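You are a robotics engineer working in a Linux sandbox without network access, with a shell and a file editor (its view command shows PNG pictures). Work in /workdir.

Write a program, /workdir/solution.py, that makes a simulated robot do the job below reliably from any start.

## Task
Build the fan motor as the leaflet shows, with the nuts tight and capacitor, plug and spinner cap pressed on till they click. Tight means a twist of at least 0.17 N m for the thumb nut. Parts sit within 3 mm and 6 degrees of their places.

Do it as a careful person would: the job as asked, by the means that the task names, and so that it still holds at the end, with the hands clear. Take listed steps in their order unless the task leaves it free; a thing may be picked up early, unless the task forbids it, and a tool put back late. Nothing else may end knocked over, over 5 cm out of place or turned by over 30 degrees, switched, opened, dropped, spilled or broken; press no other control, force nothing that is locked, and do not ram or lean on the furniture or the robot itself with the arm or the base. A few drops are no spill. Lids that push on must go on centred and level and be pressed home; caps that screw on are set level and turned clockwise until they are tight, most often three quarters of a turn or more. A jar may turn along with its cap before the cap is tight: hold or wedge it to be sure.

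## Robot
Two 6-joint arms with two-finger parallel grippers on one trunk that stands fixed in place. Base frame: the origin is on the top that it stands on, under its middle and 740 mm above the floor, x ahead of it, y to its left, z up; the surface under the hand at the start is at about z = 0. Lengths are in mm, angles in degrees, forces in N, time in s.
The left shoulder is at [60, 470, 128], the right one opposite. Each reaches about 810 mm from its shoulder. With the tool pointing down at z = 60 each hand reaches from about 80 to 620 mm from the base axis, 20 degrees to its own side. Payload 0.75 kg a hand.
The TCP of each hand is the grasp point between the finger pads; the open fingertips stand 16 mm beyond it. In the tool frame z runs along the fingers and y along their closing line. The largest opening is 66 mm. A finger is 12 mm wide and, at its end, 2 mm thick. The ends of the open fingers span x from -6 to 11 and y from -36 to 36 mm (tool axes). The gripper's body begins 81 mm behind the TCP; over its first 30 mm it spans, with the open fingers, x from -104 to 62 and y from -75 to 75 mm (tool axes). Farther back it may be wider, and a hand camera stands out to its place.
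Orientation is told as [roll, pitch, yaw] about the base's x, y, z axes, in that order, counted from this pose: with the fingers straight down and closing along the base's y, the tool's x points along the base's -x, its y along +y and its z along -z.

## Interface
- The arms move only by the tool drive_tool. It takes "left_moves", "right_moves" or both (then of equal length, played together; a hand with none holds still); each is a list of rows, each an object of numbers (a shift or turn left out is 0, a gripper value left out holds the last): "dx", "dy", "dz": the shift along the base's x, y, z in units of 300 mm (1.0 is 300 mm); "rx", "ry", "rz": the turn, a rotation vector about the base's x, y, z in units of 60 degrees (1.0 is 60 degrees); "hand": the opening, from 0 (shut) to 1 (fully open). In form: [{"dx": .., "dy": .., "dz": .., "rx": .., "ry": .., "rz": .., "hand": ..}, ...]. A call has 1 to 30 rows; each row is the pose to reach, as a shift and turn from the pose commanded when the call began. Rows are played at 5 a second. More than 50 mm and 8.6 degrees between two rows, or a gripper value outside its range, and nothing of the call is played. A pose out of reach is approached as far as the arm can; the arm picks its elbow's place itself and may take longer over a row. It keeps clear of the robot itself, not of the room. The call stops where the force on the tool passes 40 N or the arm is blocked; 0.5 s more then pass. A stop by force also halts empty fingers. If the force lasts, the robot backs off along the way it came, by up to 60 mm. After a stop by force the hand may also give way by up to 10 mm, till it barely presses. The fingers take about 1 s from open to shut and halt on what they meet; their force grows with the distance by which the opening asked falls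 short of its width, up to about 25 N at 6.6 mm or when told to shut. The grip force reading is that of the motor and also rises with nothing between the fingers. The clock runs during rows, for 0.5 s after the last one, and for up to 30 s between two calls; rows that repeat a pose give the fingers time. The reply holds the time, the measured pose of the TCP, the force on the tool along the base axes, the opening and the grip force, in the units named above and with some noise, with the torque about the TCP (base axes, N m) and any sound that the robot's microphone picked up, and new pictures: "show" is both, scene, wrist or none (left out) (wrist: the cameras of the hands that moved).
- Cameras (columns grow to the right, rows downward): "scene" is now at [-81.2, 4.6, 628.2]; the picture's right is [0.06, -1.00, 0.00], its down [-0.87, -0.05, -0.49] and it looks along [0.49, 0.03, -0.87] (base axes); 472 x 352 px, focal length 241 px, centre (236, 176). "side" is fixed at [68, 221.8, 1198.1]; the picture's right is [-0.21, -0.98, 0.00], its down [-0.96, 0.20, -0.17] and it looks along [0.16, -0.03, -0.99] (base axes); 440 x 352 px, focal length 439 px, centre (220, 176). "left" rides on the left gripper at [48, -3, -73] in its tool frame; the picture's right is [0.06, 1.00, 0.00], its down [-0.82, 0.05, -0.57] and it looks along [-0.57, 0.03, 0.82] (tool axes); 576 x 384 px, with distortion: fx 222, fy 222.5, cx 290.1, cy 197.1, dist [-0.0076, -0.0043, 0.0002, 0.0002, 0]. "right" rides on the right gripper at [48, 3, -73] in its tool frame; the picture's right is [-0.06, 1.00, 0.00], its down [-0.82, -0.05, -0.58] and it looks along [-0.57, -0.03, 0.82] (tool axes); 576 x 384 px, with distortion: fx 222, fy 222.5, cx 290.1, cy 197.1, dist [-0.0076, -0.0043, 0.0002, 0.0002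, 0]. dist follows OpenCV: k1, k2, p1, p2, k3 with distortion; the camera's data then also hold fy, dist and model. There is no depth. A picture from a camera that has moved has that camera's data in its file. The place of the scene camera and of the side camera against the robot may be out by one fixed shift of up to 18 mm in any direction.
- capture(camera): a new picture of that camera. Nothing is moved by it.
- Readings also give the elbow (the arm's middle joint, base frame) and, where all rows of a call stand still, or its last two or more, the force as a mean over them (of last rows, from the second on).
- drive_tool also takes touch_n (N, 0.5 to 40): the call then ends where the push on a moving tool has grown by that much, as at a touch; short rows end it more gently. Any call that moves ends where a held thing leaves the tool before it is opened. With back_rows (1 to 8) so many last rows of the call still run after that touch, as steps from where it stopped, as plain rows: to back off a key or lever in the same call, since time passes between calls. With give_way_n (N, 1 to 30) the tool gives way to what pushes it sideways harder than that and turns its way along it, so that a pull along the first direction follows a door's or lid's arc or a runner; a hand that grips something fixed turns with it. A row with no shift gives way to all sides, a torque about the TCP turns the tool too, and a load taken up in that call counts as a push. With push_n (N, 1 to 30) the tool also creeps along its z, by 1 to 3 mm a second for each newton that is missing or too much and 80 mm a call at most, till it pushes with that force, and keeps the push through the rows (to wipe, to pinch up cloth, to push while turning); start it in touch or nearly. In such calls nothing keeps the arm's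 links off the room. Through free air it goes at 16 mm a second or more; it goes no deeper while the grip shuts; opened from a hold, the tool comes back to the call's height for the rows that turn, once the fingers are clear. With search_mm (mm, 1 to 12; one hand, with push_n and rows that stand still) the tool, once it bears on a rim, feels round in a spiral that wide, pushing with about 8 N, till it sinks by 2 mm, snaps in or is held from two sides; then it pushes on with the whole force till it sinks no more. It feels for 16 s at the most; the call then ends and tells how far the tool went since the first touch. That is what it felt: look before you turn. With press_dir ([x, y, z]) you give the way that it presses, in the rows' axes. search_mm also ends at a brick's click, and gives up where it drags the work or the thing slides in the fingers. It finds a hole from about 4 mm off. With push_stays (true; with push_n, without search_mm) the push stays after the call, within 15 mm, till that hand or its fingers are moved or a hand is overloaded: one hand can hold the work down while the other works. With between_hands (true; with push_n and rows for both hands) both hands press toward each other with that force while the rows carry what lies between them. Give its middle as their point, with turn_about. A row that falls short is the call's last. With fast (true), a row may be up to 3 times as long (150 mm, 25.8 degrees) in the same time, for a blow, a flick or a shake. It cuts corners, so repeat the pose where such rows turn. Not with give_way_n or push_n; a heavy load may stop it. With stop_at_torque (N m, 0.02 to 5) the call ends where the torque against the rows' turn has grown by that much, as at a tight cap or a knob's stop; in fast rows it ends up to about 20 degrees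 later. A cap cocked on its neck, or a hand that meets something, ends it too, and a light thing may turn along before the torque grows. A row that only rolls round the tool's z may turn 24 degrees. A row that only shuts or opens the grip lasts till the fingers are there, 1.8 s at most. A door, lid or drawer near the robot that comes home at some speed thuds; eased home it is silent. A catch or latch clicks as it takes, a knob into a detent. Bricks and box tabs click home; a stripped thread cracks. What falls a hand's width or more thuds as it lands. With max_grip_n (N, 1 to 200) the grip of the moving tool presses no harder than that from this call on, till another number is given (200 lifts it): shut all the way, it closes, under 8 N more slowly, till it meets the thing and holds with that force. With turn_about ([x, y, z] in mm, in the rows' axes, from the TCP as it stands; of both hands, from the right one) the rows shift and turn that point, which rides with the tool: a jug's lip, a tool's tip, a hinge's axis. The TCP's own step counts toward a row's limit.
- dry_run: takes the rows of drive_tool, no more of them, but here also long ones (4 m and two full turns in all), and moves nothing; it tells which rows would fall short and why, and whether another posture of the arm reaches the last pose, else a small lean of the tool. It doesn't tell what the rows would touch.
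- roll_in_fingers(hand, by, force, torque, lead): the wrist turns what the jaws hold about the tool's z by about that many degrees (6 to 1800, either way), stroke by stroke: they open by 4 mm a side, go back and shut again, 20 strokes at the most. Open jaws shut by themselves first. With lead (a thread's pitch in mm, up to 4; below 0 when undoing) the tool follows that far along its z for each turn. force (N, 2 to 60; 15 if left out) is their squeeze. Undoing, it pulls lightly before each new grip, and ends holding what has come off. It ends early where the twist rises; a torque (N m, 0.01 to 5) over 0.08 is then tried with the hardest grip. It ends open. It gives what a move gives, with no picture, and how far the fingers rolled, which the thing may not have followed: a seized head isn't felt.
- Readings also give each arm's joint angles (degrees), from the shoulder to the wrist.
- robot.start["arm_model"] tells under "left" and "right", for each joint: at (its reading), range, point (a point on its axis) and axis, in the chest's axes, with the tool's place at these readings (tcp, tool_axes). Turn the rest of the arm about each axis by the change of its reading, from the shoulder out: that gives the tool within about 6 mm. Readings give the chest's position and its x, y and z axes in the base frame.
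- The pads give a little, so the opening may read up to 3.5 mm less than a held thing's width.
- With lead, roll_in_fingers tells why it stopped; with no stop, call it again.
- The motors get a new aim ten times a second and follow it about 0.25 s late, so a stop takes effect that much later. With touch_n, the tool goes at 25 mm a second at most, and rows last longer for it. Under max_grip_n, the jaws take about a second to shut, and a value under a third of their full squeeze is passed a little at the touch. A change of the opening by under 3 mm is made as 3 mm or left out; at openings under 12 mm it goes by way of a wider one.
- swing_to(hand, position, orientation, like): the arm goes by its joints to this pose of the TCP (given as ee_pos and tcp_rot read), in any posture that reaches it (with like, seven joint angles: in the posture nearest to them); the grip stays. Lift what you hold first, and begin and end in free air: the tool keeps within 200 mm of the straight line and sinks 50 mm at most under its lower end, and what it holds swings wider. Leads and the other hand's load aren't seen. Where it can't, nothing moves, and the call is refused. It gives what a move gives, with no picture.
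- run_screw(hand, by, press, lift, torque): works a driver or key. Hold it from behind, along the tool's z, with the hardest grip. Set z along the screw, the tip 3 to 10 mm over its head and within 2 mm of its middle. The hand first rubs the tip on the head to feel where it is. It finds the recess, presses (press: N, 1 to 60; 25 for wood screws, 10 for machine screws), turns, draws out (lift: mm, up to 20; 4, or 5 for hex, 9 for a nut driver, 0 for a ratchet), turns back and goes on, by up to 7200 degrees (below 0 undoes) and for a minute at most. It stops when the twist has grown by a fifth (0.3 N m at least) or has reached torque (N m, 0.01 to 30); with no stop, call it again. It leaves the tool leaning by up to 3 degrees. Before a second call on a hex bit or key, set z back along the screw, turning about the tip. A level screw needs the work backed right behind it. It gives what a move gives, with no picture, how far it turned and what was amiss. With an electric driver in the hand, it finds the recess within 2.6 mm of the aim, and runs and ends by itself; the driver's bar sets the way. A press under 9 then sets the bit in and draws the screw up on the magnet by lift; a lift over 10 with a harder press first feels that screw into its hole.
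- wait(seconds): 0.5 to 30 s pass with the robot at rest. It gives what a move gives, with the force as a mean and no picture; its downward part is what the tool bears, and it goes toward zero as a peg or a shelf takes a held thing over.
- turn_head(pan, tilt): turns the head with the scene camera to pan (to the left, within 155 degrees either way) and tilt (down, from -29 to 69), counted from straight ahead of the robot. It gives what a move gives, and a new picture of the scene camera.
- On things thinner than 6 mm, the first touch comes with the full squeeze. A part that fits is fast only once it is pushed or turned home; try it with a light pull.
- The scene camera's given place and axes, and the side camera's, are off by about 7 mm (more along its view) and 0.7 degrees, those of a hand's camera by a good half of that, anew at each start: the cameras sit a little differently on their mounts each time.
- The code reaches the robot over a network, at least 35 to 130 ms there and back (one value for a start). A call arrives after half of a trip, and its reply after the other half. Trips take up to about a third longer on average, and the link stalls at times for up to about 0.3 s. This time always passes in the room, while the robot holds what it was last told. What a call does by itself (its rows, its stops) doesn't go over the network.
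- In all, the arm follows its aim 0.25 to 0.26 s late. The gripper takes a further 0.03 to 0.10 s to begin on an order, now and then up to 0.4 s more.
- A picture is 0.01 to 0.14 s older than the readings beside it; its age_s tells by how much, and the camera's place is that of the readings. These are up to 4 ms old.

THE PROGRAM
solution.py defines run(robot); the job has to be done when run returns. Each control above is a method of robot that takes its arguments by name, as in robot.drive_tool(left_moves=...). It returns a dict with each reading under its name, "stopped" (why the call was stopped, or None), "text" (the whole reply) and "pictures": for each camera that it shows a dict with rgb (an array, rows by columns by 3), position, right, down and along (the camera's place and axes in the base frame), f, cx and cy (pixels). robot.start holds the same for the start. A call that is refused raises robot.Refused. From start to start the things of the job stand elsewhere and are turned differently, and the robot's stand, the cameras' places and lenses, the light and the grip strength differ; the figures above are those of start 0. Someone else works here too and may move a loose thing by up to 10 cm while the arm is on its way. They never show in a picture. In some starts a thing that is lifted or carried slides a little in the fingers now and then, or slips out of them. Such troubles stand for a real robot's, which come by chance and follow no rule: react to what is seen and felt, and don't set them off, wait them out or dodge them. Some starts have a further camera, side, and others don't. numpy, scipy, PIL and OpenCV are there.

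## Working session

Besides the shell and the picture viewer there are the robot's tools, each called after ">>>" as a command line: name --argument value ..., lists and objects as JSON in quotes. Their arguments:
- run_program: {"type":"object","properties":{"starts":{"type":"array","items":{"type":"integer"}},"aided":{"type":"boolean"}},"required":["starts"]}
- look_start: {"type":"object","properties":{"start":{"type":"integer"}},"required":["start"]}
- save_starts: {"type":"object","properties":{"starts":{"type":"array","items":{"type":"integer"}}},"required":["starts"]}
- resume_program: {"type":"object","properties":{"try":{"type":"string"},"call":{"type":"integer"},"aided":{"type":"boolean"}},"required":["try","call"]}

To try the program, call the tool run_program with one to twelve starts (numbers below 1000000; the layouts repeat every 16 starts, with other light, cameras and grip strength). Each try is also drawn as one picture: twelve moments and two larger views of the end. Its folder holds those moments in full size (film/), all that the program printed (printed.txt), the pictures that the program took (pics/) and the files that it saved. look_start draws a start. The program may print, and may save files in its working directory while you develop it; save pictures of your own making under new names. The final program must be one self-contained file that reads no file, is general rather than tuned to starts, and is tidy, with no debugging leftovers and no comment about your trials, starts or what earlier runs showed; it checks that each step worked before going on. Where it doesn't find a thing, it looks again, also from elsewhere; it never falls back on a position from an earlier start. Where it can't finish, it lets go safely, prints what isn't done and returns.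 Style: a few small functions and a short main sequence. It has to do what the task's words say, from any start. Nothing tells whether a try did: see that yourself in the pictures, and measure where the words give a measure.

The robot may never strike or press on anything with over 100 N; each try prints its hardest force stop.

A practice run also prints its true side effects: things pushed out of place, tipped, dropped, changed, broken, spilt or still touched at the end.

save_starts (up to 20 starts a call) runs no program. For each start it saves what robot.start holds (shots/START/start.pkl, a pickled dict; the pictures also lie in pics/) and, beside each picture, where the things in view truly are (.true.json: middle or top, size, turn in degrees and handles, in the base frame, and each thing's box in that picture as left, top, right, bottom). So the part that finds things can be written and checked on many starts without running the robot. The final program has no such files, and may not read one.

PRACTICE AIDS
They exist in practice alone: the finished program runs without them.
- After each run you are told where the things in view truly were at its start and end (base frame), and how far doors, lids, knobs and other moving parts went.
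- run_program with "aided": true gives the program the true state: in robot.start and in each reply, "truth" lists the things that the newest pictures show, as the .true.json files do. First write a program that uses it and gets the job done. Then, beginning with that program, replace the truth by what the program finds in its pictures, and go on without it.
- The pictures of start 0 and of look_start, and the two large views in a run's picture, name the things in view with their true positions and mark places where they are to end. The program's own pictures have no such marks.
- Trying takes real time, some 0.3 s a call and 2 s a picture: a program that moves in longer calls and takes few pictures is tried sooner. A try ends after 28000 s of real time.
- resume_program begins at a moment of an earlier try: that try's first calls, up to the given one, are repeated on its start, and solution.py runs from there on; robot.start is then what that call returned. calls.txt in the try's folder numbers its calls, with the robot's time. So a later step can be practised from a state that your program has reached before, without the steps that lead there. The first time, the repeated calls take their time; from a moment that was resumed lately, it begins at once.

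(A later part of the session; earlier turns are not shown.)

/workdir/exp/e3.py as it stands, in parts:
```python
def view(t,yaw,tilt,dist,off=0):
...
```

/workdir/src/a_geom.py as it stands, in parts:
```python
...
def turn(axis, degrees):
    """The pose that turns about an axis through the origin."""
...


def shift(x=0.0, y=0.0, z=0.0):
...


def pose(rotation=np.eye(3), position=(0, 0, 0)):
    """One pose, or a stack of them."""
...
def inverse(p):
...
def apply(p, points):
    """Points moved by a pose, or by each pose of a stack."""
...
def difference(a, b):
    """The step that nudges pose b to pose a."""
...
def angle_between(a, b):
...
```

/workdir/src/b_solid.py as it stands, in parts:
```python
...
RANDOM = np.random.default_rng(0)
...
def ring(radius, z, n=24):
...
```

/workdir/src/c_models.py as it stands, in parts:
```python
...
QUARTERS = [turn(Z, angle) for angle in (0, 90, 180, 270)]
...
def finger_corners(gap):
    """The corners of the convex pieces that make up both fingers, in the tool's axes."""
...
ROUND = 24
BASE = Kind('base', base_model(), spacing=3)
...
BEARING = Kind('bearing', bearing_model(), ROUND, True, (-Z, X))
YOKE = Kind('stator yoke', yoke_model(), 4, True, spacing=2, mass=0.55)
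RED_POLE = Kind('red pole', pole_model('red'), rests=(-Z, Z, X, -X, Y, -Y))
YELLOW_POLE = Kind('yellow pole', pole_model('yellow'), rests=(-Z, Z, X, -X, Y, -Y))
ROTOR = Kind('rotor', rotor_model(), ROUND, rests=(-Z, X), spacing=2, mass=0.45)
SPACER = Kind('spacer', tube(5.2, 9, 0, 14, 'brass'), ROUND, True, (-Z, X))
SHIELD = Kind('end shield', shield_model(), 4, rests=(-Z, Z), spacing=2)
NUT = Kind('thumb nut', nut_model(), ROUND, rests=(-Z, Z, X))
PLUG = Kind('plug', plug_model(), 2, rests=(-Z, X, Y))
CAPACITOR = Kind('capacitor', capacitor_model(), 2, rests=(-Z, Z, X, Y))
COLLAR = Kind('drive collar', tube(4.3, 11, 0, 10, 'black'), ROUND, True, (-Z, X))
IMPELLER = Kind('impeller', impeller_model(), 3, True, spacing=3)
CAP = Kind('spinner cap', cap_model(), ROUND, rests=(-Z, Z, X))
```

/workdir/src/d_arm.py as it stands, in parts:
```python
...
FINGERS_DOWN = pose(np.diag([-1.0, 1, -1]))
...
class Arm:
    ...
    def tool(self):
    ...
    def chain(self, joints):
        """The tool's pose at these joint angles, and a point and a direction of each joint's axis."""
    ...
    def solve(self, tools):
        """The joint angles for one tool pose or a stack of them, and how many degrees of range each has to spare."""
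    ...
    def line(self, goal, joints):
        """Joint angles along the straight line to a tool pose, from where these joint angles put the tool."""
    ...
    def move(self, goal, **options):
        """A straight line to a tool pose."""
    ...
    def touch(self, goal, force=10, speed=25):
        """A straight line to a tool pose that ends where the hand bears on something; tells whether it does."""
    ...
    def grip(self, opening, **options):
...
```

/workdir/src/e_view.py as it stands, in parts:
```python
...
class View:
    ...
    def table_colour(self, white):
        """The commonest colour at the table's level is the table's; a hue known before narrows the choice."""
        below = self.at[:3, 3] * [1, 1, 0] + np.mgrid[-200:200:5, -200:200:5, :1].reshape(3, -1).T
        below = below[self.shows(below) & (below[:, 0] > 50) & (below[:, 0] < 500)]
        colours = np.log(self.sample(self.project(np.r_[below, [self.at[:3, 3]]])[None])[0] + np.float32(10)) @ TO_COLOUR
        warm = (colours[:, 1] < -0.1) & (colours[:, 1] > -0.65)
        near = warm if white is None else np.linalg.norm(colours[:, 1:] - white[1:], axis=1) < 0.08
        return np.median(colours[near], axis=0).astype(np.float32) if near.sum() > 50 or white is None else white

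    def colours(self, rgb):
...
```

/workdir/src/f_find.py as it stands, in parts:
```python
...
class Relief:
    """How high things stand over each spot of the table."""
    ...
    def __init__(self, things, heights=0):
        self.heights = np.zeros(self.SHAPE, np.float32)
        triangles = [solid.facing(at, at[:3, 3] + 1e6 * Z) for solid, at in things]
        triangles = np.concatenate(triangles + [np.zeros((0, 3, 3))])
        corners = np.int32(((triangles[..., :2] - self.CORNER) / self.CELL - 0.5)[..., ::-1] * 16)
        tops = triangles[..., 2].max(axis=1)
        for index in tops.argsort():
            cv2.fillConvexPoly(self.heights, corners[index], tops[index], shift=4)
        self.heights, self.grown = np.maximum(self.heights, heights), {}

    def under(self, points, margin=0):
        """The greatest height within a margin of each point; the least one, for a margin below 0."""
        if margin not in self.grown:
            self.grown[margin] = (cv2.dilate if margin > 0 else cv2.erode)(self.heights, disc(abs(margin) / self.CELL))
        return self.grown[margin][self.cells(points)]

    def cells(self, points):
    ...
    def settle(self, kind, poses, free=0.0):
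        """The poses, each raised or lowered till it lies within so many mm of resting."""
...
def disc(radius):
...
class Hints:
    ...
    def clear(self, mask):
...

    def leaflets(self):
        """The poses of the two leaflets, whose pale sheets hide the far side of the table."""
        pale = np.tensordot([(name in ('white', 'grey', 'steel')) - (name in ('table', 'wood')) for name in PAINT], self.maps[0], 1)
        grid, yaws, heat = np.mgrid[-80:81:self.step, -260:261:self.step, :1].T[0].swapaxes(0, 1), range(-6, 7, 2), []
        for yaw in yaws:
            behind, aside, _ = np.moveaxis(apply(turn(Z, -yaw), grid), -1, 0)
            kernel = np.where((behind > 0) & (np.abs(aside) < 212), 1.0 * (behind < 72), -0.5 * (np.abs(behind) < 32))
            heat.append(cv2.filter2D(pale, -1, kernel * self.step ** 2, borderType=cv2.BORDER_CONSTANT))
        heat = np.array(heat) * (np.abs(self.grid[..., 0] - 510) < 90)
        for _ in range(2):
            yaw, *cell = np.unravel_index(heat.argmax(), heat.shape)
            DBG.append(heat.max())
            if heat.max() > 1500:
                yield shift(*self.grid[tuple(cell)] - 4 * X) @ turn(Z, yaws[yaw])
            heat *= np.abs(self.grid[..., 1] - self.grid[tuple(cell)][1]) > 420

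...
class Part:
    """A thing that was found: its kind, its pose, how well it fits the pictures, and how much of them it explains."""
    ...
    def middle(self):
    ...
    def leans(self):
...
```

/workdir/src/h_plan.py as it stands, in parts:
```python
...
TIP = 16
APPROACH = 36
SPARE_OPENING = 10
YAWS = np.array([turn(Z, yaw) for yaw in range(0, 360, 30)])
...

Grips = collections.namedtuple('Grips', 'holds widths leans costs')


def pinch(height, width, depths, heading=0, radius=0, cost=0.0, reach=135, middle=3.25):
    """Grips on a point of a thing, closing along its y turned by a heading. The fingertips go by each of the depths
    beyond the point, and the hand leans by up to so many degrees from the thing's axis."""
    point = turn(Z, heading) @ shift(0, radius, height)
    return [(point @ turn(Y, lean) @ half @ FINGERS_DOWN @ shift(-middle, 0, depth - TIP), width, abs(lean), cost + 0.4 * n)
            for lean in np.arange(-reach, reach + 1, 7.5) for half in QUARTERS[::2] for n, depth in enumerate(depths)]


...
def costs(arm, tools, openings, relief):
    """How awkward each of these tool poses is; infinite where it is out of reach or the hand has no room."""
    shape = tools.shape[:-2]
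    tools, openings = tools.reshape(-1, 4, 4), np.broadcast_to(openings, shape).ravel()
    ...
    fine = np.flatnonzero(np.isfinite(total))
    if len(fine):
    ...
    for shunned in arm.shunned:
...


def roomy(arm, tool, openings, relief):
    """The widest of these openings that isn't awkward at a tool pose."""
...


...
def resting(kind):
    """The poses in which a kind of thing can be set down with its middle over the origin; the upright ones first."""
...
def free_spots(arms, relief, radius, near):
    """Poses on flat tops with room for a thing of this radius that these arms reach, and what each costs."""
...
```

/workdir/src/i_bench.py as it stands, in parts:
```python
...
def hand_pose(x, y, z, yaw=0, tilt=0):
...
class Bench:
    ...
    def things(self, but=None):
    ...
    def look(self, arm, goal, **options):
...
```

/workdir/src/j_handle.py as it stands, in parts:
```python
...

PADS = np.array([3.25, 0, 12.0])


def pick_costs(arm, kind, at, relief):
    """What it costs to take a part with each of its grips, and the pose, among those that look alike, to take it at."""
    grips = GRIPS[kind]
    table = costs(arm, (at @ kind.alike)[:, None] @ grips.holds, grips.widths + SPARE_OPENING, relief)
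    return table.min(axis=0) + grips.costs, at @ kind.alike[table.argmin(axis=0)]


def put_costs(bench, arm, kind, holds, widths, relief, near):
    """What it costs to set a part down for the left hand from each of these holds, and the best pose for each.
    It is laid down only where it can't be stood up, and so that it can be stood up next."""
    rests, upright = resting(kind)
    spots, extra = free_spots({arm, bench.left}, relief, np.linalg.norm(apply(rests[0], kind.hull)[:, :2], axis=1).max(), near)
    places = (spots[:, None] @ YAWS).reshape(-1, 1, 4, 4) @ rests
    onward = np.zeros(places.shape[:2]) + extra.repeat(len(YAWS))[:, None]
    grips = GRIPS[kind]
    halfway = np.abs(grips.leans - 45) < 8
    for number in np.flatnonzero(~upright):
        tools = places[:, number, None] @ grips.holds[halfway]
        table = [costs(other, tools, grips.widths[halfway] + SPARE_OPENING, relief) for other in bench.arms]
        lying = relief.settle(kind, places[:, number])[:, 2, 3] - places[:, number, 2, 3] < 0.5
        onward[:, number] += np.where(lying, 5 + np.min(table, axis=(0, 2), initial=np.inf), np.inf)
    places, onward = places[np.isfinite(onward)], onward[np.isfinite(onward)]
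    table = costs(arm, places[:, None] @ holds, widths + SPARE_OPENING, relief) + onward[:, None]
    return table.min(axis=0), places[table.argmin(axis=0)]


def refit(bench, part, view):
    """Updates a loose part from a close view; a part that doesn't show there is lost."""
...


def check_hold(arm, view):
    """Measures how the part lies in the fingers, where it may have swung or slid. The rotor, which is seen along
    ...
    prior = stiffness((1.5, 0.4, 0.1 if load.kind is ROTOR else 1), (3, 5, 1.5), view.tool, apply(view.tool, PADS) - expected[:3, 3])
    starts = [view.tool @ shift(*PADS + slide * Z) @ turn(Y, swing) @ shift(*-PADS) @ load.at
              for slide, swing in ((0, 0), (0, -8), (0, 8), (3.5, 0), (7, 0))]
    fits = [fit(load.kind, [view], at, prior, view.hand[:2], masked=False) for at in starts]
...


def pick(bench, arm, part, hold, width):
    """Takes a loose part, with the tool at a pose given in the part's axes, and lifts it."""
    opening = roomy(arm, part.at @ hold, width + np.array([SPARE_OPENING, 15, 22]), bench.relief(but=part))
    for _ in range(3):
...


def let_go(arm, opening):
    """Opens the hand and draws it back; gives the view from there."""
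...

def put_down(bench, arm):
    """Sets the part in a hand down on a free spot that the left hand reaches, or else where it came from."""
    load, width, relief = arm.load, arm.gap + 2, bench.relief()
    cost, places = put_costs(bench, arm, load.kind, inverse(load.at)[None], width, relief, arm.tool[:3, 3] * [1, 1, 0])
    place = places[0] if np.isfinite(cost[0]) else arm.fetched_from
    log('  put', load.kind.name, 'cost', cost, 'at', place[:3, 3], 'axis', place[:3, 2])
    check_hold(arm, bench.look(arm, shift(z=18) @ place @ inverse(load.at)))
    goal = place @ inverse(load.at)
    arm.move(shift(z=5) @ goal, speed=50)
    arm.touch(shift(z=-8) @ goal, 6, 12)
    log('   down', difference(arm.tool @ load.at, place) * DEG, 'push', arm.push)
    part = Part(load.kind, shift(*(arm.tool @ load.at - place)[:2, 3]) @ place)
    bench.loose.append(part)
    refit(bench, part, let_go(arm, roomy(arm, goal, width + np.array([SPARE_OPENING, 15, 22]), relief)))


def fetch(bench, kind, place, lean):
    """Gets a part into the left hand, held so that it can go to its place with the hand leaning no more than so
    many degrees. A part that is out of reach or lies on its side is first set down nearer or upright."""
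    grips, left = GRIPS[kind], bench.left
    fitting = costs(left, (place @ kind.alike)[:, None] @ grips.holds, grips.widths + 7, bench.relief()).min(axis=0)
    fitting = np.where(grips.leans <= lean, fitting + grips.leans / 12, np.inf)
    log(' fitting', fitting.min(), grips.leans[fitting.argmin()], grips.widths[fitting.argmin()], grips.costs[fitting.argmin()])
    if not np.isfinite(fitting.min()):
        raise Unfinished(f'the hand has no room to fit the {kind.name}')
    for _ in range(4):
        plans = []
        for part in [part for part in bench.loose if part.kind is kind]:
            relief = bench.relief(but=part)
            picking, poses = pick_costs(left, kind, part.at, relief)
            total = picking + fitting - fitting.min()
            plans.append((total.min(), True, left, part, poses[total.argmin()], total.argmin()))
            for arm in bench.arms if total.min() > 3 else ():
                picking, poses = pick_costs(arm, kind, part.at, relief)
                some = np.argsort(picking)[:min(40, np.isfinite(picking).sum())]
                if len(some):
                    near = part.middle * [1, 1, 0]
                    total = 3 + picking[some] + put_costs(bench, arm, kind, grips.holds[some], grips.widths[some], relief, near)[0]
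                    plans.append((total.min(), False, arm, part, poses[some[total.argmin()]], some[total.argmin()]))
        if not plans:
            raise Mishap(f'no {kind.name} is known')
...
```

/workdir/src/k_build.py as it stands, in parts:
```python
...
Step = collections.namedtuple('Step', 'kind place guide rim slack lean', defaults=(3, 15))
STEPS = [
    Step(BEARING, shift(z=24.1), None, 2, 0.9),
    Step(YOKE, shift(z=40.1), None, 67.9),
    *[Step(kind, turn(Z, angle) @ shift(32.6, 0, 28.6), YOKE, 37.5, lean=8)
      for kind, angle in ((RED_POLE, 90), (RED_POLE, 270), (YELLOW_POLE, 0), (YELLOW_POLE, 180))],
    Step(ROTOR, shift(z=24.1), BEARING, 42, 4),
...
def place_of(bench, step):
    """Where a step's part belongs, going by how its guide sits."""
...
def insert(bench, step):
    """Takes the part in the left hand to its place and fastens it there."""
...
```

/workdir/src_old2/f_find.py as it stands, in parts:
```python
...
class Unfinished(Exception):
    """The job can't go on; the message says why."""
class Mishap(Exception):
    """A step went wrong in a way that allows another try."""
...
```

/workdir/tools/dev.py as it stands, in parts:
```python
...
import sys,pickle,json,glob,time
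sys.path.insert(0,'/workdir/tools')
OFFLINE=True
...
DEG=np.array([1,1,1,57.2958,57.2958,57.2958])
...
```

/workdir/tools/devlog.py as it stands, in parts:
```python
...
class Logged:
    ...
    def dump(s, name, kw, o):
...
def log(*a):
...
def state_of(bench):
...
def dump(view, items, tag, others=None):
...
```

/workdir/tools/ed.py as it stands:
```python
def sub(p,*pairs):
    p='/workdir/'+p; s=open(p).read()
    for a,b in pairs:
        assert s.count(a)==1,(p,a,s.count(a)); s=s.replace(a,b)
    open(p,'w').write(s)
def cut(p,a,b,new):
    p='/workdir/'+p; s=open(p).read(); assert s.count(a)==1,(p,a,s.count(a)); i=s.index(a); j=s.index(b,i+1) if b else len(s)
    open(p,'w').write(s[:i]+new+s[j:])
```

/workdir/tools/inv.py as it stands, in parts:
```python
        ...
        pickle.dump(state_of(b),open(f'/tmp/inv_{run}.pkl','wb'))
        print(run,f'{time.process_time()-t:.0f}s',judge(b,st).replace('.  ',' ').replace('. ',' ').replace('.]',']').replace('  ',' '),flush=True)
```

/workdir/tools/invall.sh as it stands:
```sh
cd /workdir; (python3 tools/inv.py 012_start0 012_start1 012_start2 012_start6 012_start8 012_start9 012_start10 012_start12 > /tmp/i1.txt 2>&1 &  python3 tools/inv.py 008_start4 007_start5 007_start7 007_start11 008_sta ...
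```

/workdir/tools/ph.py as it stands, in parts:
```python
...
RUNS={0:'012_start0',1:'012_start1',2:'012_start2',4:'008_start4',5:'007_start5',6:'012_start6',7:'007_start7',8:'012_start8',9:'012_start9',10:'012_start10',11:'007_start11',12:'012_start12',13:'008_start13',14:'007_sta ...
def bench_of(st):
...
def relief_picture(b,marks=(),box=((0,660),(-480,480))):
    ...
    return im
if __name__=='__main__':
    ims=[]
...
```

```bash
cd /workdir; python3 - <<'EOF'
import sys; sys.path.insert(0,'/workdir/tools')
from ed import *
sub('src/e_view.py',("""        warm = (colours[:, 1] < -0.1) & (colours[:, 1] > -0.65)
        near = warm if white is None else np.linalg.norm(colours[:, 1:] - white[1:], axis=1) < 0.08
        return np.median(colours[near], axis=0).astype(np.float32) if near.sum() > 50 or white is None else white
""","""        near = np.abs(colours[:, 1] + 0.375) < 0.275 if white is None else np.linalg.norm(colours[:, 1:] - white[1:], axis=1) < 0.08
        return np.float32(np.median(colours[near] if near.sum() > 50 else colours if white is None else [white], axis=0))
"""))
cut('src/h_plan.py','def pinch(','def roomy(','''def pinch(height, width, depths, heading=0, radius=0, cost=0.0, leans=(0, 143), middle=3.25):
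    """Grips on a point of a thing, closing along its y turned by a heading. The fingertips go by each of the depths
    beyond the point, and the hand leans from the thing's axis by so many degrees at least and at most."""
    point = turn(Z, heading) @ shift(0, radius, height)
    return [(point @ turn(Y, lean) @ half @ FINGERS_DOWN @ shift(-middle, 0, depth - TIP), width, abs(lean), cost + 0.4 * n)
            for lean in np.arange(-180, 180, 7.5) if leans[0] <= abs(lean) <= leans[1]
            for half in QUARTERS[::2] for n, depth in enumerate(depths)]


def grips(*pinches):
    return Grips(*map(np.array, zip(*itertools.chain(*pinches))))


POLE_GRIPS = grips(pinch(44.5, 13.2, (3,), 90), pinch(44.5, 27.6, (3, -1), cost=0.5))
GRIPS = {
    BEARING: grips(pinch(6, 30, (1.7,), leans=(0, 30)), pinch(5, 30, (2.5, 1), leans=(35, 90))),
    YOKE: grips(pinch(17, 27.2, (8,), -45, 53.6, leans=(0, 30))),
    RED_POLE: POLE_GRIPS,
    YELLOW_POLE: POLE_GRIPS,
    ROTOR: grips(pinch(128, 8, (8,), leans=(0, 30)), pinch(34, 41.6, (6,), cost=1, leans=(45, 90))),
    SPACER: grips(pinch(7, 18, (3, 1))),
    SHIELD: grips(pinch(32, 39.8, (6,), leans=(0, 15))),
    NUT: grips(pinch(9.5, 23, (3.5, 1), middle=1)),
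    PLUG: grips(pinch(20, 24, (4, 1, -1.5), 90), pinch(20, 11.6, (4,), cost=0.3)),
    CAPACITOR: grips(pinch(21, 38, (5, 2, 0), 90), pinch(21, 15.6, (5,), cost=0.3)),
    COLLAR: grips(pinch(5.5, 22, (2.8, 1))),
    IMPELLER: grips(pinch(22, 40.6, (3.5,), -105, leans=(0, 15))),
    CAP: grips(pinch(8, 26, (4, 1))),
}


def hand_shape():
    """Points on the hand, each with the way it goes as the hand opens, in groups. Each group comes with the margins
    in mm, to the side and below, that it must keep, all but must, and had better keep."""
    def spaced(corners, step=8):
        lines = [np.linspace(a, b, int(np.linalg.norm(a - b, axis=-1).max() / step) + 2) for a, b in zip(corners, corners[1:])]
        return np.concatenate([line[:-1] for line in lines] + [corners[-1:]])

    def shell(*spans):
        points = np.array(list(itertools.product(*(np.linspace(a, b, (b - a) // 13 + 2) for a, b in spans))))
        return points[np.isin(points[:, 0], spans[0]) | np.isin(points[:, 1], spans[1]) | (points[:, 2] == spans[2][1])]

    loops = [loop for corners in finger_corners(0.01) for loop in spaced(corners.reshape(-1, 4, 3))]
    fingers = np.concatenate([spaced(np.r_[loop, loop[:1]], 8 if loop[0, 2] < -10 else 4)[:-1] for loop in loops])
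    ways, low = np.sign(fingers) * Y / 2, fingers[:, 2] > -10
    body = np.concatenate([shell((-38, 30), (-75, 75), (-110, -81)), shell((-105, -38), (-27, 27), (-145, -88)),
                           shell((30, 62), (-14, 14), (-110, -66)), *[ring(50, z, 10) for z in (-160, -200, -240)]])
    return [(((0, 0.7), (1.5, 0.7), (3, 0.7), (6, 0.7)), fingers[low], ways[low]),
            (((1.5, 1), (3, 1.5), (6, 2), (12, 3)), fingers[~low], ways[~low]),
            (((6, 2), (9, 4.5), (12, 8), (24, 13)), body, 0 * body)]


HAND = hand_shape()


def costs(arm, tools, openings, relief):
    """How awkward each of these tool poses is; infinite where it is out of reach or the hand has no room."""
    shape = tools.shape[:-2]
    tools, openings = tools.reshape(-1, 4, 4), np.broadcast_to(openings, shape).ravel()
    total = np.where((tools[:, 2, 2] < -0.5) & (np.abs(tools[:, 2, 1]) < 0.5), 1 + tools[:, 2, 2] + 2 * np.abs(tools[:, 2, 1]), np.inf)
    fine = np.flatnonzero(np.isfinite(total))
    if len(fine):
        joints, spare = arm.solve(tools[fine])
        spare = np.minimum(spare, arm.solve(tools[fine] @ shift(z=-APPROACH))[1])
        total[fine] += np.where(spare < 2, np.inf, (14 - spare).clip(0) / 10)
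        total[fine] += np.abs(joints - arm.joints).max(axis=1) / 400 + np.abs(joints[:, 3]) / 200
    for shunned in arm.shunned:
        total += 3 * (np.linalg.norm((tools - shunned)[:, :3] * [80, 80, 80, 1], axis=(1, 2)) < 45)
    for margins, points, ways in HAND:
        fine = np.flatnonzero(np.isfinite(total))
        for chunk in np.array_split(fine, len(fine) // 400 + 1):
            spots = apply(np.float32(tools[chunk]), np.float32(points + ways * openings[chunk, None, None]))
            cells = relief.cells(spots)
            for (aside, below), cost in zip(margins, (np.inf, 4, 0.6, 0.25)):
                total[chunk[np.any(relief.grown(aside)[cells] + below > spots[..., 2], axis=-1)]] += cost
    return total.reshape(shape)


''')
sub('src/f_find.py',("self.heights, self.grown = np.maximum(self.heights, heights), {}","self.heights, self.maps = np.maximum(self.heights, heights), {}"),
('''    def under(self, points, margin=0):
        """The greatest height within a margin of each point; the least one, for a margin below 0."""
        if margin not in self.grown:
            self.grown[margin] = (cv2.dilate if margin > 0 else cv2.erode)(self.heights, disc(abs(margin) / self.CELL))
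        return self.grown[margin][self.cells(points)]
''','''    def grown(self, margin):
        """The greatest height within a margin of each cell; the least one, for a margin below 0."""
        if margin not in self.maps:
            self.maps[margin] = (cv2.dilate if margin > 0 else cv2.erode)(self.heights, disc(abs(margin) / self.CELL))
        return self.maps[margin]

    def under(self, points, margin=0):
        return self.grown(margin)[self.cells(points)]
'''))
cut('src/j_handle.py','def put_costs(','def refit(','''def put_costs(bench, arm, kind, holds, widths, relief, near):
    """What it costs to set a part down for the left hand from each of these holds, and the best pose for each.
    If it is laid on its side, the cost of standing it up from there is part of that."""
    rests, upright = resting(kind)
    spots, extra = free_spots({arm, bench.left}, relief, np.linalg.norm(apply(rests[0], kind.hull)[:, :2], axis=1).max(), near)
    places = (spots[:, None] @ YAWS).reshape(-1, 1, 4, 4) @ rests
    onward = np.where(relief.settle(kind, places)[..., 2, 3] < places[..., 2, 3] + 0.5, extra.repeat(len(YAWS))[:, None], np.inf)
    grips = Grips(*(column[np.abs(GRIPS[kind].leans - 45) < 8] for column in GRIPS[kind]))
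    tables = np.array([costs(other, places[:, :, None] @ grips.holds, grips.widths + SPARE_OPENING, relief) for other in bench.arms])
    standing = (tables + onward[..., None])[:, :, upright].min(axis=(1, 2), keepdims=True) + grips.costs
    onward += np.where(upright, 0, 4 + (tables + standing).min(axis=(0, 3), initial=np.inf))
    kept = np.isfinite(onward) | upright
    table = costs(arm, places[kept][:, None] @ holds, widths + SPARE_OPENING, relief) + onward[kept][:, None]
    return table.min(axis=0), places[kept][table.argmin(axis=0)]


''')
cut('src/j_handle.py','def put_down(',None,'''def put_down(bench, arm):
    """Sets the part in a hand down on a free spot that the left hand reaches, or else where it came from. It may
    come down a little askew, and right itself."""
    load, width, relief, askew = arm.load, arm.gap + 2, bench.relief(), np.array([0, -3, 3, -6, 6])
    holds = np.array([inverse(load.at) @ swung(degrees) for degrees in askew])
    cost, places = put_costs(bench, arm, load.kind, holds, width, relief, arm.tool[:3, 3] * [1, 1, 0])
    best = np.argmin(cost + np.abs(askew) * (0.3 + load.kind.mass))
    place = places[best] if np.isfinite(cost[best]) else arm.fetched_from
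    log('  put', load.kind.name, 'cost', cost, 'at', place[:3, 3], 'axis', place[:3, 2])
    set_down(bench, arm, place, swung(askew[best]), roomy(arm, place @ holds[best], width + SPARE_OPENINGS, relief))


def set_down(bench, arm, place, swing, opening):
    load = arm.load
    check_hold(arm, bench.look(arm, shift(z=18) @ place @ inverse(load.at) @ swing))
    goal = place @ inverse(load.at) @ swing
    arm.move(shift(z=5) @ goal, speed=50)
    arm.touch(shift(z=-8) @ goal, 6, 12)
    log('   down', difference(arm.tool @ load.at, place) * DEG, 'push', arm.push)
    part = Part(load.kind, shift(*(apply(arm.tool, load.middle) - apply(place, load.kind.middle))[:2]) @ place)
    bench.loose.append(part)
    refit(bench, part, let_go(arm, opening))


# A plan gives its cost, the arm, the part, the pose to take it at, the grip, and whether it can then go straight in.
Plan = collections.namedtuple('Plan', 'cost arm part at grip direct')


def moving_plans(bench, part, relief):
    """For each arm, the best way to take a part and set it down elsewhere."""
    grips = GRIPS[part.kind]
    for arm in bench.arms:
        picking, poses = pick_costs(arm, part.kind, part.at, relief)
        some = np.argsort(picking)[:min(60, np.isfinite(picking).sum())]
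        if len(some):
            putting = put_costs(bench, arm, part.kind, grips.holds[some], grips.widths[some], relief, part.middle * [1, 1, 0])[0]
            best = some[np.argmin(picking[some] + putting)]
            yield Plan(3 + np.min(picking[some] + putting), arm, part, poses[best], best, False)


def best_plan(bench, parts, fitting):
    """The best way to get one of these parts nearer its place, given what it costs to fit it with each grip."""
    plans, reliefs = [], [bench.relief(but=part) for part in parts]
    for part, relief in zip(parts, reliefs):
        picking, poses = pick_costs(bench.left, part.kind, part.at, relief)
        best = np.argmin(picking + fitting)
        plans.append(Plan(picking[best] + fitting[best], bench.left, part, poses[best], best, True))
    for part, relief in zip(parts, reliefs):
        if min(plan.cost for plan in plans) > 4 + 2 * (len(plans) > len(parts)):
            plans += moving_plans(bench, part, relief)
    log(' plans', np.array([plan.cost for plan in plans]))
    return min(plans, key=lambda plan: plan.cost)


def carry_out(bench, plan):
    grips, plan.part.at = GRIPS[plan.part.kind], plan.at
    log(' plan', plan.part.kind.name, plan.part.middle, 'direct' if plan.direct else 'move', plan.arm.side, 'cost %.1f lean %.0f width %.0f tool tilt %.0f' % (plan.cost, grips.leans[plan.grip], grips.widths[plan.grip], angle_between((plan.at @ grips.holds[plan.grip])[:3, 2], -Z)))
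    pick(bench, plan.arm, plan.part, grips.holds[plan.grip], grips.widths[plan.grip])
    if not plan.direct:
        put_down(bench, plan.arm)


def fetch(bench, kind, place, lean):
    """Gets a part into the left hand, held so that it can go to its place with the hand leaning no more than so
    many degrees. A part that is out of reach or lies on its side is first set down nearer or upright."""
    grips = GRIPS[kind]
    fitting = costs(bench.left, (place @ kind.alike)[:, None] @ grips.holds, grips.widths + 7, bench.relief()).min(axis=0)
    fitting = np.where(grips.leans <= lean, fitting + grips.leans / 12, np.inf)
    log(' fitting', fitting.min(), grips.leans[fitting.argmin()], grips.widths[fitting.argmin()], grips.costs[fitting.argmin()])
    if not np.isfinite(fitting.min()):
        raise Unfinished(f'the hand has no room to fit the {kind.name}')
    for _ in range(5):
        parts = [part for part in bench.loose if part.kind is kind]
        if not parts:
            raise Mishap(f'no {kind.name} is known')
        plan = best_plan(bench, parts, fitting - fitting.min())
        if not np.isfinite(plan.cost):
            raise Unfinished(f'the hand has no room to take the {kind.name}')
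        carry_out(bench, plan)
        if plan.direct:
            return
    raise Mishap(f'the {kind.name} could not be brought within reach')
''')
sub('src/j_handle.py',("PADS = np.array([3.25, 0, 12.0])\n",'''PADS = np.array([3.25, 0, 12.0])
SPARE_OPENINGS = np.array([SPARE_OPENING, 15, 22])


def swung(degrees, slide=0):
    """In the tool's axes, a turn about the line between the finger pads, and a slide along the fingers."""
    return shift(*PADS + slide * Z) @ turn(Y, degrees) @ shift(*-PADS)
'''),("""    starts = [view.tool @ shift(*PADS + slide * Z) @ turn(Y, swing) @ shift(*-PADS) @ load.at
              for slide, swing in ((0, 0), (0, -8), (0, 8), (3.5, 0), (7, 0))]""","    starts = [view.tool @ swung(*change) @ load.at for change in ((0, 0), (-8, 0), (8, 0), (0, 3.5), (0, 7))]"),
("width + np.array([SPARE_OPENING, 15, 22]), bench.relief(but=part))","width + SPARE_OPENINGS, bench.relief(but=part))"))
sub('src/k_build.py',("Step(BEARING, shift(z=24.1), None, 2, 0.9)","Step(BEARING, shift(z=24.1), None, 4, 2.5, 8)"))
EOF
cat > tools/pl.py <<'EOF'
# whole-sequence planner harness with ideal execution: pl.py LAYOUT...
from ph import *
import dev
G=dev.__dict__
def fresh(st):
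    b=bench_of(st); d=pickle.load(open(f'/tmp/inv_{RUNS[st]}.pkl','rb')); K=G['_kinds']()
    b.leaflets,b.loose=([Part(K[p[0]],*p[1:]) for p in d[k]] for k in ('leaflets','loose')); b.clutter=np.float32(d['clutter']); return b
OUT=[]
def pick_(b,arm,part,hold,width):
    b.loose.remove(part); tool=part.at@hold; arm.joints=arm.solve(shift(z=35)@tool)[0]; arm.gap=width-2
    arm.load=Part(part.kind,swung(RANDOM.uniform(-4,4))@inverse(hold)); arm.fetched_from=part.at
def set_(b,arm,place,swing,opening):
    OUT[-1]+=f'>{"U" if place[2,2]>.9 or (abs(place[2,2])>.9 and len(arm.load.kind.alike)>ROUND) else "L"}'
    b.loose.append(Part(arm.load.kind,place)); arm.load=None; arm.gap=66
co=G['carry_out']
def co_(b,plan):
    g=GRIPS[plan.part.kind]; OUT.append(f"{'' if plan.direct else plan.arm.side[0]}{plan.cost:.1f}"+(f"/{g.leans[plan.grip]:.0f}" if g.leans[plan.grip] else '')); co(b,plan)
G.update(pick=pick_,set_down=set_,carry_out=co_)
if __name__=='__main__':
  for st in map(int,sys.argv[1:]):
    b=fresh(st); t=time.process_time(); dev._LOG=open(f'/tmp/pl_{st}.txt','w'); OUT.clear()
    for n,step in enumerate(STEPS):
        OUT.append('|'+step.kind.name.split()[-1][:4]); log('STEP',n,step.kind.name)
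        try:
            if 'prepare' in G: G['prepare'](b,n)
            fetch(b,step.kind,place_of(b,step),step.lean)
        except (Mishap,Unfinished) as e:
            OUT.append('**'+str(e)[:28].replace('the hand has ','')+'**'); p=[p for p in b.loose if p.kind is step.kind]
            pickle.dump(state_of(b),open(f'/tmp/fail_{st}_{n}.pkl','wb'))
            if p: b.loose.remove(p[0])
        b.left.load=None; b.built.append(Part(step.kind,b.fixed[BASE]@step.place)); b.left.joints=b.left.solve(hand_pose(*b.fixed[BASE][:2,3],200))[0]
    print(st,f'{time.process_time()-t:.0f}s',' '.join(OUT).replace(' |','|'),flush=True)
EOF
bash tools/invall.sh > /tmp/invall.txt 2>&1; cut -d' ' -f7- /tmp/invall.txt | sed 's/||.*//' | cut -c1-170
```

```text
[21084.  7325.] 012_start0 27s n=18 minq=0.66 MISS red pole [172 -84 26] t0 
[22737.  7058.] 012_start1 23s n=19 minq=0.61 POSE impeller [341 508 13] t0 got [340 512 17] t1 q1.00 
[25475.  8650.] 012_start2 26s n=18 minq=0.62 MISS red pole [138 231 14] t90 
[21309.  5765.] 012_start6 23s n=18 minq=0.56 MISS red pole [ 501 -124 26] t0; POSE impeller [357 550 13] t0 got [334 546 17] t1 q1.00 
[21420.  6507.] 012_start8 23s n=19 minq=0.69 
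[23448.  7255.] 012_start9 30s n=19 minq=0.69 
[23193.  8770.] 012_start10 28s n=19 minq=0.59 MISS yellow pole [ 459 -270 26] t0 
[21314.  8618.] 012_start12 30s n=19 minq=0.68 
[22627. 10205.] 008_start4 34s n=19 minq=0.50 MISS red pole [ 476 -192 26] t0 
[19157. 11502.] 007_start5 32s n=19 minq=0.51 
[23492.  6748.] 007_start7 29s n=18 minq=0.65 MISS red pole [ 176 -234 26] t0 
[21060.  6404.] 007_start11 31s n=19 minq=0.52 
[23154.  8142.] 008_start13 27s n=19 minq=0.65 
[22234.  3126.] 007_start14 27s n=19 minq=0.65 
[20848. 14943.] 007_start15 35s n=19 minq=0.62 
[23395.  7442.] 011_start9 37s n=19 minq=0.55 
```

```bash
cd /workdir; cat > tools/plall.sh <<'EOF'
cd /workdir; rm -f /tmp/fail_*; (python3 tools/pl.py 0 1 2 4 5 6 7 8 > /tmp/p1.txt 2>&1 & python3 tools/pl.py 9 10 11 12 13 14 15 > /tmp/p2.txt 2>&1; wait); cat /tmp/p1.txt /tmp/p2.txt
EOF
time bash tools/plall.sh
```

```text
Still running in the background as job /tmp/bash_jobs.1000/90b3bab4c367 (pid 6857).
```

```bash
cat /tmp/p1.txt /tmp/p2.txt; top -bn1 | head -10
```

```text
0 86s |bear **no room to fit **|yoke 0.2|pole 0.3|pole **no red pole is known**|pole 0.1|pole r4.5>U 0.1|roto r4.7>U 0.1|spac 3.1/15|bear r4.0>U 0.1|shie 0.1|nut 0.1|nut 0.3|nut l3.6/15>U 0.1|nut l4.5/30>U 0.1|plug r12.3/98>L l5.5/52>U 0.5|capa r10.7/90>L r5.1/52>U 0.5|coll r4.8/8>U 0.1|impe 0.2|cap r4.3>U 0.1
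1 82s |bear 0.5|yoke 0.2|pole 0.1|pole r4.8>U 0.1|pole 0.1|pole r4.5>U 0.2|roto r4.3>U 0.1|spac r4.1>U 0.5|bear 0.7|shie 0.1|nut 0.1|nut r3.8>U 0.1|nut r3.8>U 0.1|nut r4.5/15>U 0.1|plug l9.4/90>L l5.1/52>U 0.5|capa **no room to take**|coll 1.4/8|impe 0.2|cap r4.1>U 0.1
2 77s |bear **no room to fit **|yoke 0.2|pole 2.2/8|pole **no red pole is known**|pole r5.5>U 0.1|pole r5.2>U 0.1|roto r5.1>U 0.1|spac 0.8|bear l5.2/30>U 0.2|shie 0.2|nut r5.8/15>U 0.1|nut r5.2/8>U 0.1|nut l4.8/15>U 0.2|nut r6.6/38>U 0.1|plug l13.7/98>L l5.3/52>U 0.5|capa r8.8/52>U 0.8/8|coll 0.4|impe 0.2|cap r6.0/15>U 0.7
4 70s |bear **no room to fit **|yoke 0.1|pole 0.2|pole r13.9/90>L r5.7/45>U 0.3|pole 0.1|pole r4.2>U 0.1|roto r4.6>U 0.1|spac 0.7|bear r4.3>U 0.1|shie 0.1|nut 0.3|nut r4.8/15>U 0.1|nut r3.9>U 0.1|nut r5.7/52>U 0.1|plug r5.9/52>U 0.5|capa r5.7/52>U 0.5|coll 0.1|impe 0.3|cap 0.1
5 76s |bear 0.2|yoke 0.1|pole 0.1|pole r4.2>U 0.3|pole r3.8>U 0.2|pole r4.2/15>U 0.1|roto 0.8/8|spac 2.6/8|bear l5.1/22>U 0.1|shie 0.1|nut 0.1|nut 0.1|nut r3.4>U 0.1|nut r5.3/8>U 0.1|plug r6.6/52>U 0.5|capa l15.9/98>L l4.3/45>U 0.1|coll l5.5/52>U 0.1|impe 0.2|cap r3.6/8>U 0.1
6 59s |bear 1.5|yoke 0.2|pole r5.0>U 0.2|pole **no red pole is known**|pole 0.1|pole 0.9/8|roto r5.4>U 0.1|spac r5.8/8>U 0.5|bear 1.8/8|shie 0.1|nut 0.1|nut r4.2>U 0.1|nut r4.0>U 0.1|nut l6.3/8>U 0.1|plug l10.3/98>L r5.4/52>U 0.1|capa r5.7/52>U 0.5|coll 1.7/15|impe 0.3|cap 0.1
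7 85s |bear **no room to fit **|yoke 0.2|pole 1.2|pole **no red pole is known**|pole r5.2>U 0.1|pole r4.7>U 0.1|roto l11.3/90>L r5.5/52>U 0.1|spac 1.5/15|bear r3.9/8>U 0.1|shie 0.1|nut 0.1|nut r4.6/15>U 0.1|nut r4.6>U 0.1|nut r4.0>U 0.1|plug l9.4/90>L l4.8/45>U 0.3|capa l10.0/90>L l5.2/52>U 0.8|coll l5.5/52>U 0.1|impe 0.2|cap r4.7/8>U 0.1
9 80s |bear 0.2|yoke 0.1|pole 0.1|pole 0.8|pole 0.2|pole r12.3/90>L r5.2/45>U 0.2|roto r4.2>U 0.8|spac l4.9/38>U 0.5|bear 0.6|shie 0.1|nut r3.6>U 0.1|nut r4.4>U 0.1|nut r4.2>U 0.1|nut r4.3>U 0.1|plug **no room to take**|capa r4.9/52>U 0.5|coll r4.7>U 0.1|impe 0.2|cap **no room to take**
10 133s |bear 0.1|yoke 0.2|pole 0.5|pole 1.2/8|pole r5.5/22>U 0.2|pole r4.5>U 0.2|roto r4.9>U 0.1|spac r3.9>U 0.5|bear r4.9/8>U 0.1|shie 0.2|nut r4.3>U 0.1|nut r4.0>U 0.1|nut l3.6/15>U 0.1|nut r5.8/52>U 0.1|plug r13.1/120>L r5.2/45>U 0.5|capa r12.4/90>L l10.0/90>L l9.9/90>L l9.9/90>L l9.9/90>L **the capacitor could not be b**|coll 0.1|impe 0.2|cap r4.7/22>U 0.1
11 91s |bear r4.4>U 0.2|yoke 0.2|pole 0.1|pole r4.6>U 0.2|pole 0.1|pole 0.1|roto r5.9/45>U 0.1|spac 0.7|bear r4.0>U 0.1|shie 0.1|nut 0.7|nut r3.7>U 0.1|nut r4.0>U 0.1|nut r3.5>U 0.1|plug r11.8/90>L r5.2/52>U 0.5|capa **no room to take**|coll 0.1|impe 0.2|cap l10.2/128>L l9.0/90>L l4.8/52>U 0.2
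12 114s |bear **no room to fit **|yoke 0.2|pole 0.2|pole r12.7/90>L l5.5/45>U 0.6|pole 0.2|pole l4.2/15>U 0.2|roto r5.3>U 0.8/8|spac 0.5|bear r4.7>U 0.1|shie 0.1|nut 0.1|nut 0.1|nut r3.7>U 0.1|nut r4.4>U 0.1|plug l10.5/105>L l8.9/90>L l8.8/90>L l8.8/90>L l8.8/90>L **the plug could not be brough**|capa l13.0/112>L l4.7/45>U 0.5|coll r5.7/8>U 0.1|impe 0.2|cap r4.1>U 0.1
13 56s |bear **no room to fit **|yoke 0.2|pole 0.5|pole r4.2>U 0.2|pole 0.1|pole r4.3>U 0.2|roto r4.7>U 0.1|spac r4.3>U 0.5|bear 0.3|shie 0.1|nut 0.1|nut 1.5|nut r4.2>U 0.1|nut r4.0>U 0.1|plug r6.8/52>U 0.1|capa r18.4/135>L l5.3/52>U 0.5|coll 2.0/15|impe 0.2|cap **no room to take**
14 99s |bear 0.4|yoke 0.2|pole r5.5/45>U 0.1|pole l10.1/90>L r5.2/38>U 0.3|pole r4.2>U 0.2|pole r4.6/8>U 0.2|roto r4.5>U 0.1|spac 0.5|bear r4.8/22>U 0.1|shie 0.1|nut 0.1|nut r3.7>U 0.1|nut r3.9>U 0.1|nut r3.6>U 0.1|plug r6.1/52>U 0.5|capa r10.3/90>L r4.9/45>U 0.5|coll r4.1>U 0.1|impe 0.3|cap r4.3>U 0.1
top - 07:00:24 up  5:32,  0 users,  load average: 2.00, 1.92, 1.56
Tasks: 85 total, 3 running, 82 sleep, 0 d-sleep, 0 stopped, 0 zombie
%Cpu(s): 97.7 us,  2.3 sy,  0.0 ni,  0.0 id,  0.0 wa,  0.0 hi,  0.0 si,  0.0 st 
MiB Mem :   3984.7 total,   3207.6 free,    543.3 used,    459.1 buff/cache     
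MiB Swap:      0.0 total,      0.0 free,      0.0 used.   3441.5 avail Mem 

  PID USER      PR  NI    VIRT    RES    SHR S  %CPU  %MEM     TIME+ COMMAND
 6864 agent     20   0  473344 171064  48832 R  97.0   4.2   9:37.80 python3.13
 6863 agent     20   0  434360 132948  48748 R  92.2   3.3   9:41.40 python3.13
  435 root      20   0   28320  21760   5644 S   4.9   0.5   3:11.50 python3.13
```

```bash
cd /workdir; python3 - <<'EOF'
import sys; sys.path.insert(0,'/workdir/tools')
from ed import *
cut('src/j_handle.py','def put_costs(','def refit(','''def best_put(bench, arm, kind, holds, widths, extras, relief, near):
    """The best way to set a part down for the left hand from one of these holds, each with its extra cost: the
    whole cost, the hold's number and the part's pose. If it is laid on its side, standing it up is part of the cost."""
    def best(places, onward):
        table = costs(arm, places[:, None] @ holds, widths + SPARE_OPENING, relief) + onward[:, None] + extras
        place, hold = np.unravel_index(table.argmin(), table.shape)
        return table.min(), hold, places[place]

    rests, upright = resting(kind)
    spots, onward = free_spots({arm, bench.left}, relief, np.linalg.norm(apply(rests[0], kind.hull)[:, :2], axis=1).max(), near)
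    places, onward = (spots[:, None] @ YAWS).reshape(-1, 1, 4, 4) @ rests, onward.repeat(len(YAWS))[:, None]
    stood = best(places[:, upright].reshape(-1, 4, 4), onward.repeat(upright.sum()))
    grips = Grips(*(column[GRIPS[kind].halfway] for column in GRIPS[kind]))
    if stood[0] < extras.min() + 5.5 or not len(grips.holds):
        return stood
    tables = np.array([costs(other, places[:, :, None] @ grips.holds, grips.widths + SPARE_OPENING, relief) for other in bench.arms])
    standing = (tables + onward[..., None])[:, :, upright].min(axis=(1, 2), keepdims=True) + grips.costs
    onward = onward + 4 + (tables + standing).min(axis=(0, 3))
    kept = np.isfinite(onward) & ~upright & (relief.settle(kind, places)[..., 2, 3] < places[..., 2, 3] + 0.5)
    return min(stood, best(places[kept], onward[kept]), key=lambda put: put[0]) if kept.any() else stood


''')
sub('src/j_handle.py',("""    cost, places = put_costs(bench, arm, load.kind, holds, width, relief, arm.tool[:3, 3] * [1, 1, 0])
    best = np.argmin(cost + np.abs(askew) * (0.3 + load.kind.mass))
    place = places[best] if np.isfinite(cost[best]) else arm.fetched_from
""","""    cost, best, place = best_put(bench, arm, load.kind, holds, width, np.abs(askew) * (0.3 + load.kind.mass), relief, arm.tool[:3, 3] * [1, 1, 0])
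    place = place if np.isfinite(cost) else arm.fetched_from
"""),("""        some = np.argsort(picking)[:min(60, np.isfinite(picking).sum())]
        if len(some):
            putting = put_costs(bench, arm, part.kind, grips.holds[some], grips.widths[some], relief, part.middle * [1, 1, 0])[0]
            best = some[np.argmin(picking[some] + putting)]
            yield Plan(3 + np.min(picking[some] + putting), arm, part, poses[best], best, False)
""","""        some = np.union1d(np.argsort(picking)[:16], np.flatnonzero(grips.halfway | (grips.leans > 125)))
        some = some[np.isfinite(picking[some])]
        if len(some):
            cost, best, _ = best_put(bench, arm, part.kind, grips.holds[some], grips.widths[some], picking[some], relief, part.middle * [1, 1, 0])
            yield Plan(3 + cost, arm, part, poses[some[best]], some[best], False)
"""))
sub('src/h_plan.py',("'holds widths leans costs'","'holds widths leans halfway costs'"),
("width, abs(lean), cost + 0.4 * n)\n            for lean in np.arange(-180, 180, 7.5) if leans[0] <= abs(lean) <= leans[1]\n            for half in QUARTERS[::2] for n, depth in enumerate(depths)]",
 "width, abs(lean),\n             35 < abs(lean) < 55, cost + 0.4 * n) for lean in np.arange(-180, 180, 7.5) if leans[0] <= abs(lean) <= leans[1]\n            for half in QUARTERS[::2] for n, depth in enumerate(depths)]"),
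("pinch(6, 30, (1.7,), leans=(0, 30))","pinch(6.5, 30, (1.6,), leans=(0, 30))"))
sub('src/k_build.py',("Step(BEARING, shift(z=24.1), None, 4, 2.5, 8)","Step(BEARING, shift(z=24.1), None, 4, 2.5, 0)"))
EOF
cat > tools/pf.py <<'EOF'
# picture of a failing plan: pf.py LAYOUT_STEP ...
from pl import *
ims=[]
for a in sys.argv[1:]:
    st,n=map(int,a.split('_')); b=fresh(st); d=pickle.load(open(f'/tmp/fail_{a}.pkl','rb')); K=G['_kinds']()
    b.built,b.loose=([Part(K[p[0]],*p[1:]) for p in d[k]] for k in ('built','loose')); p=[p for p in b.loose if p.kind is STEPS[n].kind][0]
    x,y=p.middle[:2].round().astype(int); print(a,p.kind.name,p.middle,'axis',p.at[:3,2],'x',p.at[:3,0],'dist',[np.linalg.norm((p.middle-arm.shoulder)[:2]).round() for arm in b.arms])
    for arm in b.arms:
        for name,rel in (('all',b.relief(but=p)),('noclutter',Relief(b.things(p))),('fixed',Relief([*b.fixed.items()]+[(q.kind,q.at) for q in b.leaflets])),('none',Relief([]))):
            print('   ',arm.side,name,pick_costs(arm,p.kind,p.at,rel)[0].min().round(1),end='')
        print()
    im=relief_picture(b,box=((x-130,x+130),(y-130,y+130))); ims.append(cv2.resize(im,None,fx=1.5,fy=1.5,interpolation=cv2.INTER_NEAREST))
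while len(ims)%3: ims.append(ims[0]*0)
cv2.imwrite('/workdir/view/a.png',np.vstack([np.hstack(ims[i:i+3]) for i in range(0,len(ims),3)]))
EOF
sleep 45; ls /tmp/fail_*; python3 tools/pf.py 1_15 11_15 9_14 9_18 13_18; tail -1 /tmp/p1.txt /tmp/p2.txt 2>/dev/null; tail -n 1 /tmp/p1.txt; tail -n 1 /tmp/p2.txt
```

```text
/tmp/fail_0_0.pkl
/tmp/fail_0_3.pkl
/tmp/fail_10_15.pkl
/tmp/fail_11_15.pkl
/tmp/fail_12_0.pkl
/tmp/fail_12_14.pkl
/tmp/fail_13_0.pkl
/tmp/fail_13_18.pkl
/tmp/fail_15_0.pkl
/tmp/fail_1_15.pkl
/tmp/fail_2_0.pkl
/tmp/fail_2_3.pkl
/tmp/fail_4_0.pkl
/tmp/fail_6_3.pkl
/tmp/fail_7_0.pkl
/tmp/fail_7_3.pkl
/tmp/fail_8_0.pkl
/tmp/fail_9_14.pkl
/tmp/fail_9_18.pkl
1_15 capacitor [ 393.07 -300.34    7.14] axis [ 0.56  0.83 -0.  ] x [ 0.83 -0.56  0.  ] dist [np.float64(839.0), np.float64(374.0)]
    left all inf    left noclutter inf    left fixed inf    left none inf
    right all inf    right noclutter 0.4    right fixed 0.4    right none 0.1
11_15 capacitor [373.88  45.7   18.79] axis [ 0.98 -0.18 -0.  ] x [-0.18 -0.98 -0.02] dist [np.float64(528.0), np.float64(604.0)]
    left all inf    left noclutter 0.5    left fixed 0.2    left none 0.2
    right all inf    right noclutter 6.1    right fixed 1.5    right none 0.7
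9_14 plug [384.83  83.5   15.4 ] axis [-0.15 -0.99 -0.  ] x [-0.99  0.15  0.  ] dist [np.float64(505.0), np.float64(642.0)]
    left all inf    left noclutter inf    left fixed inf    left none 0.2
    right all inf    right noclutter inf    right fixed inf    right none 0.3
9_18 spinner cap [259.61  25.4   12.68] axis [-0.91  0.41 -0.  ] x [ 0. -0. -1.] dist [np.float64(487.0), np.float64(534.0)]
    left all inf    left noclutter inf    left fixed inf    left none 0.2
    right all inf    right noclutter inf    right fixed inf    right none 0.2
13_18 spinner cap [282.48  36.52  16.14] axis [-0.01 -0.47  0.88] x [0.93 0.32 0.18] dist [np.float64(487.0), np.float64(553.0)]
    left all inf    left noclutter inf    left fixed 1.8    left none 0.3
    right all inf    right noclutter inf    right fixed 1.6    right none 0.3
8 76s |bear **no room to fit **|yoke 0.1|pole 0.2|pole 1.1|pole r3.7>U 0.2|pole r12.6/98>L l4.6/45>U 0.5|roto r4.4>U 0.1|spac 1.8/15|bear 1.8/15|shie 0.1|nut 0.1|nut r3.6>U 0.1|nut r4.1>U 0.1|nut r4.2>U 0.1|plug r10.4/90>L l5.2/45>U 0.5|capa r11.7/90>L r5.2/45>U 0.6|coll 0.1|impe 0.2|cap r4.0>U 0.1
15 80s |bear **no room to fit **|yoke 0.1|pole r4.8>U 0.1|pole l11.2/112>L l4.9/45>U 0.5|pole r4.2>U 0.1|pole r6.0/52>U 0.2|roto r4.7/15>U 0.1|spac 0.5|bear r5.4/30>U 0.1|shie 0.1|nut 0.1|nut 0.1|nut 0.5|nut l4.8/22>U 0.1|plug l9.3/90>L r4.7/45>U 0.1|capa l8.9/90>L r4.2/45>U 0.5|coll 2.2/15|impe 0.2|cap l15.1/30>U 0.1
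```

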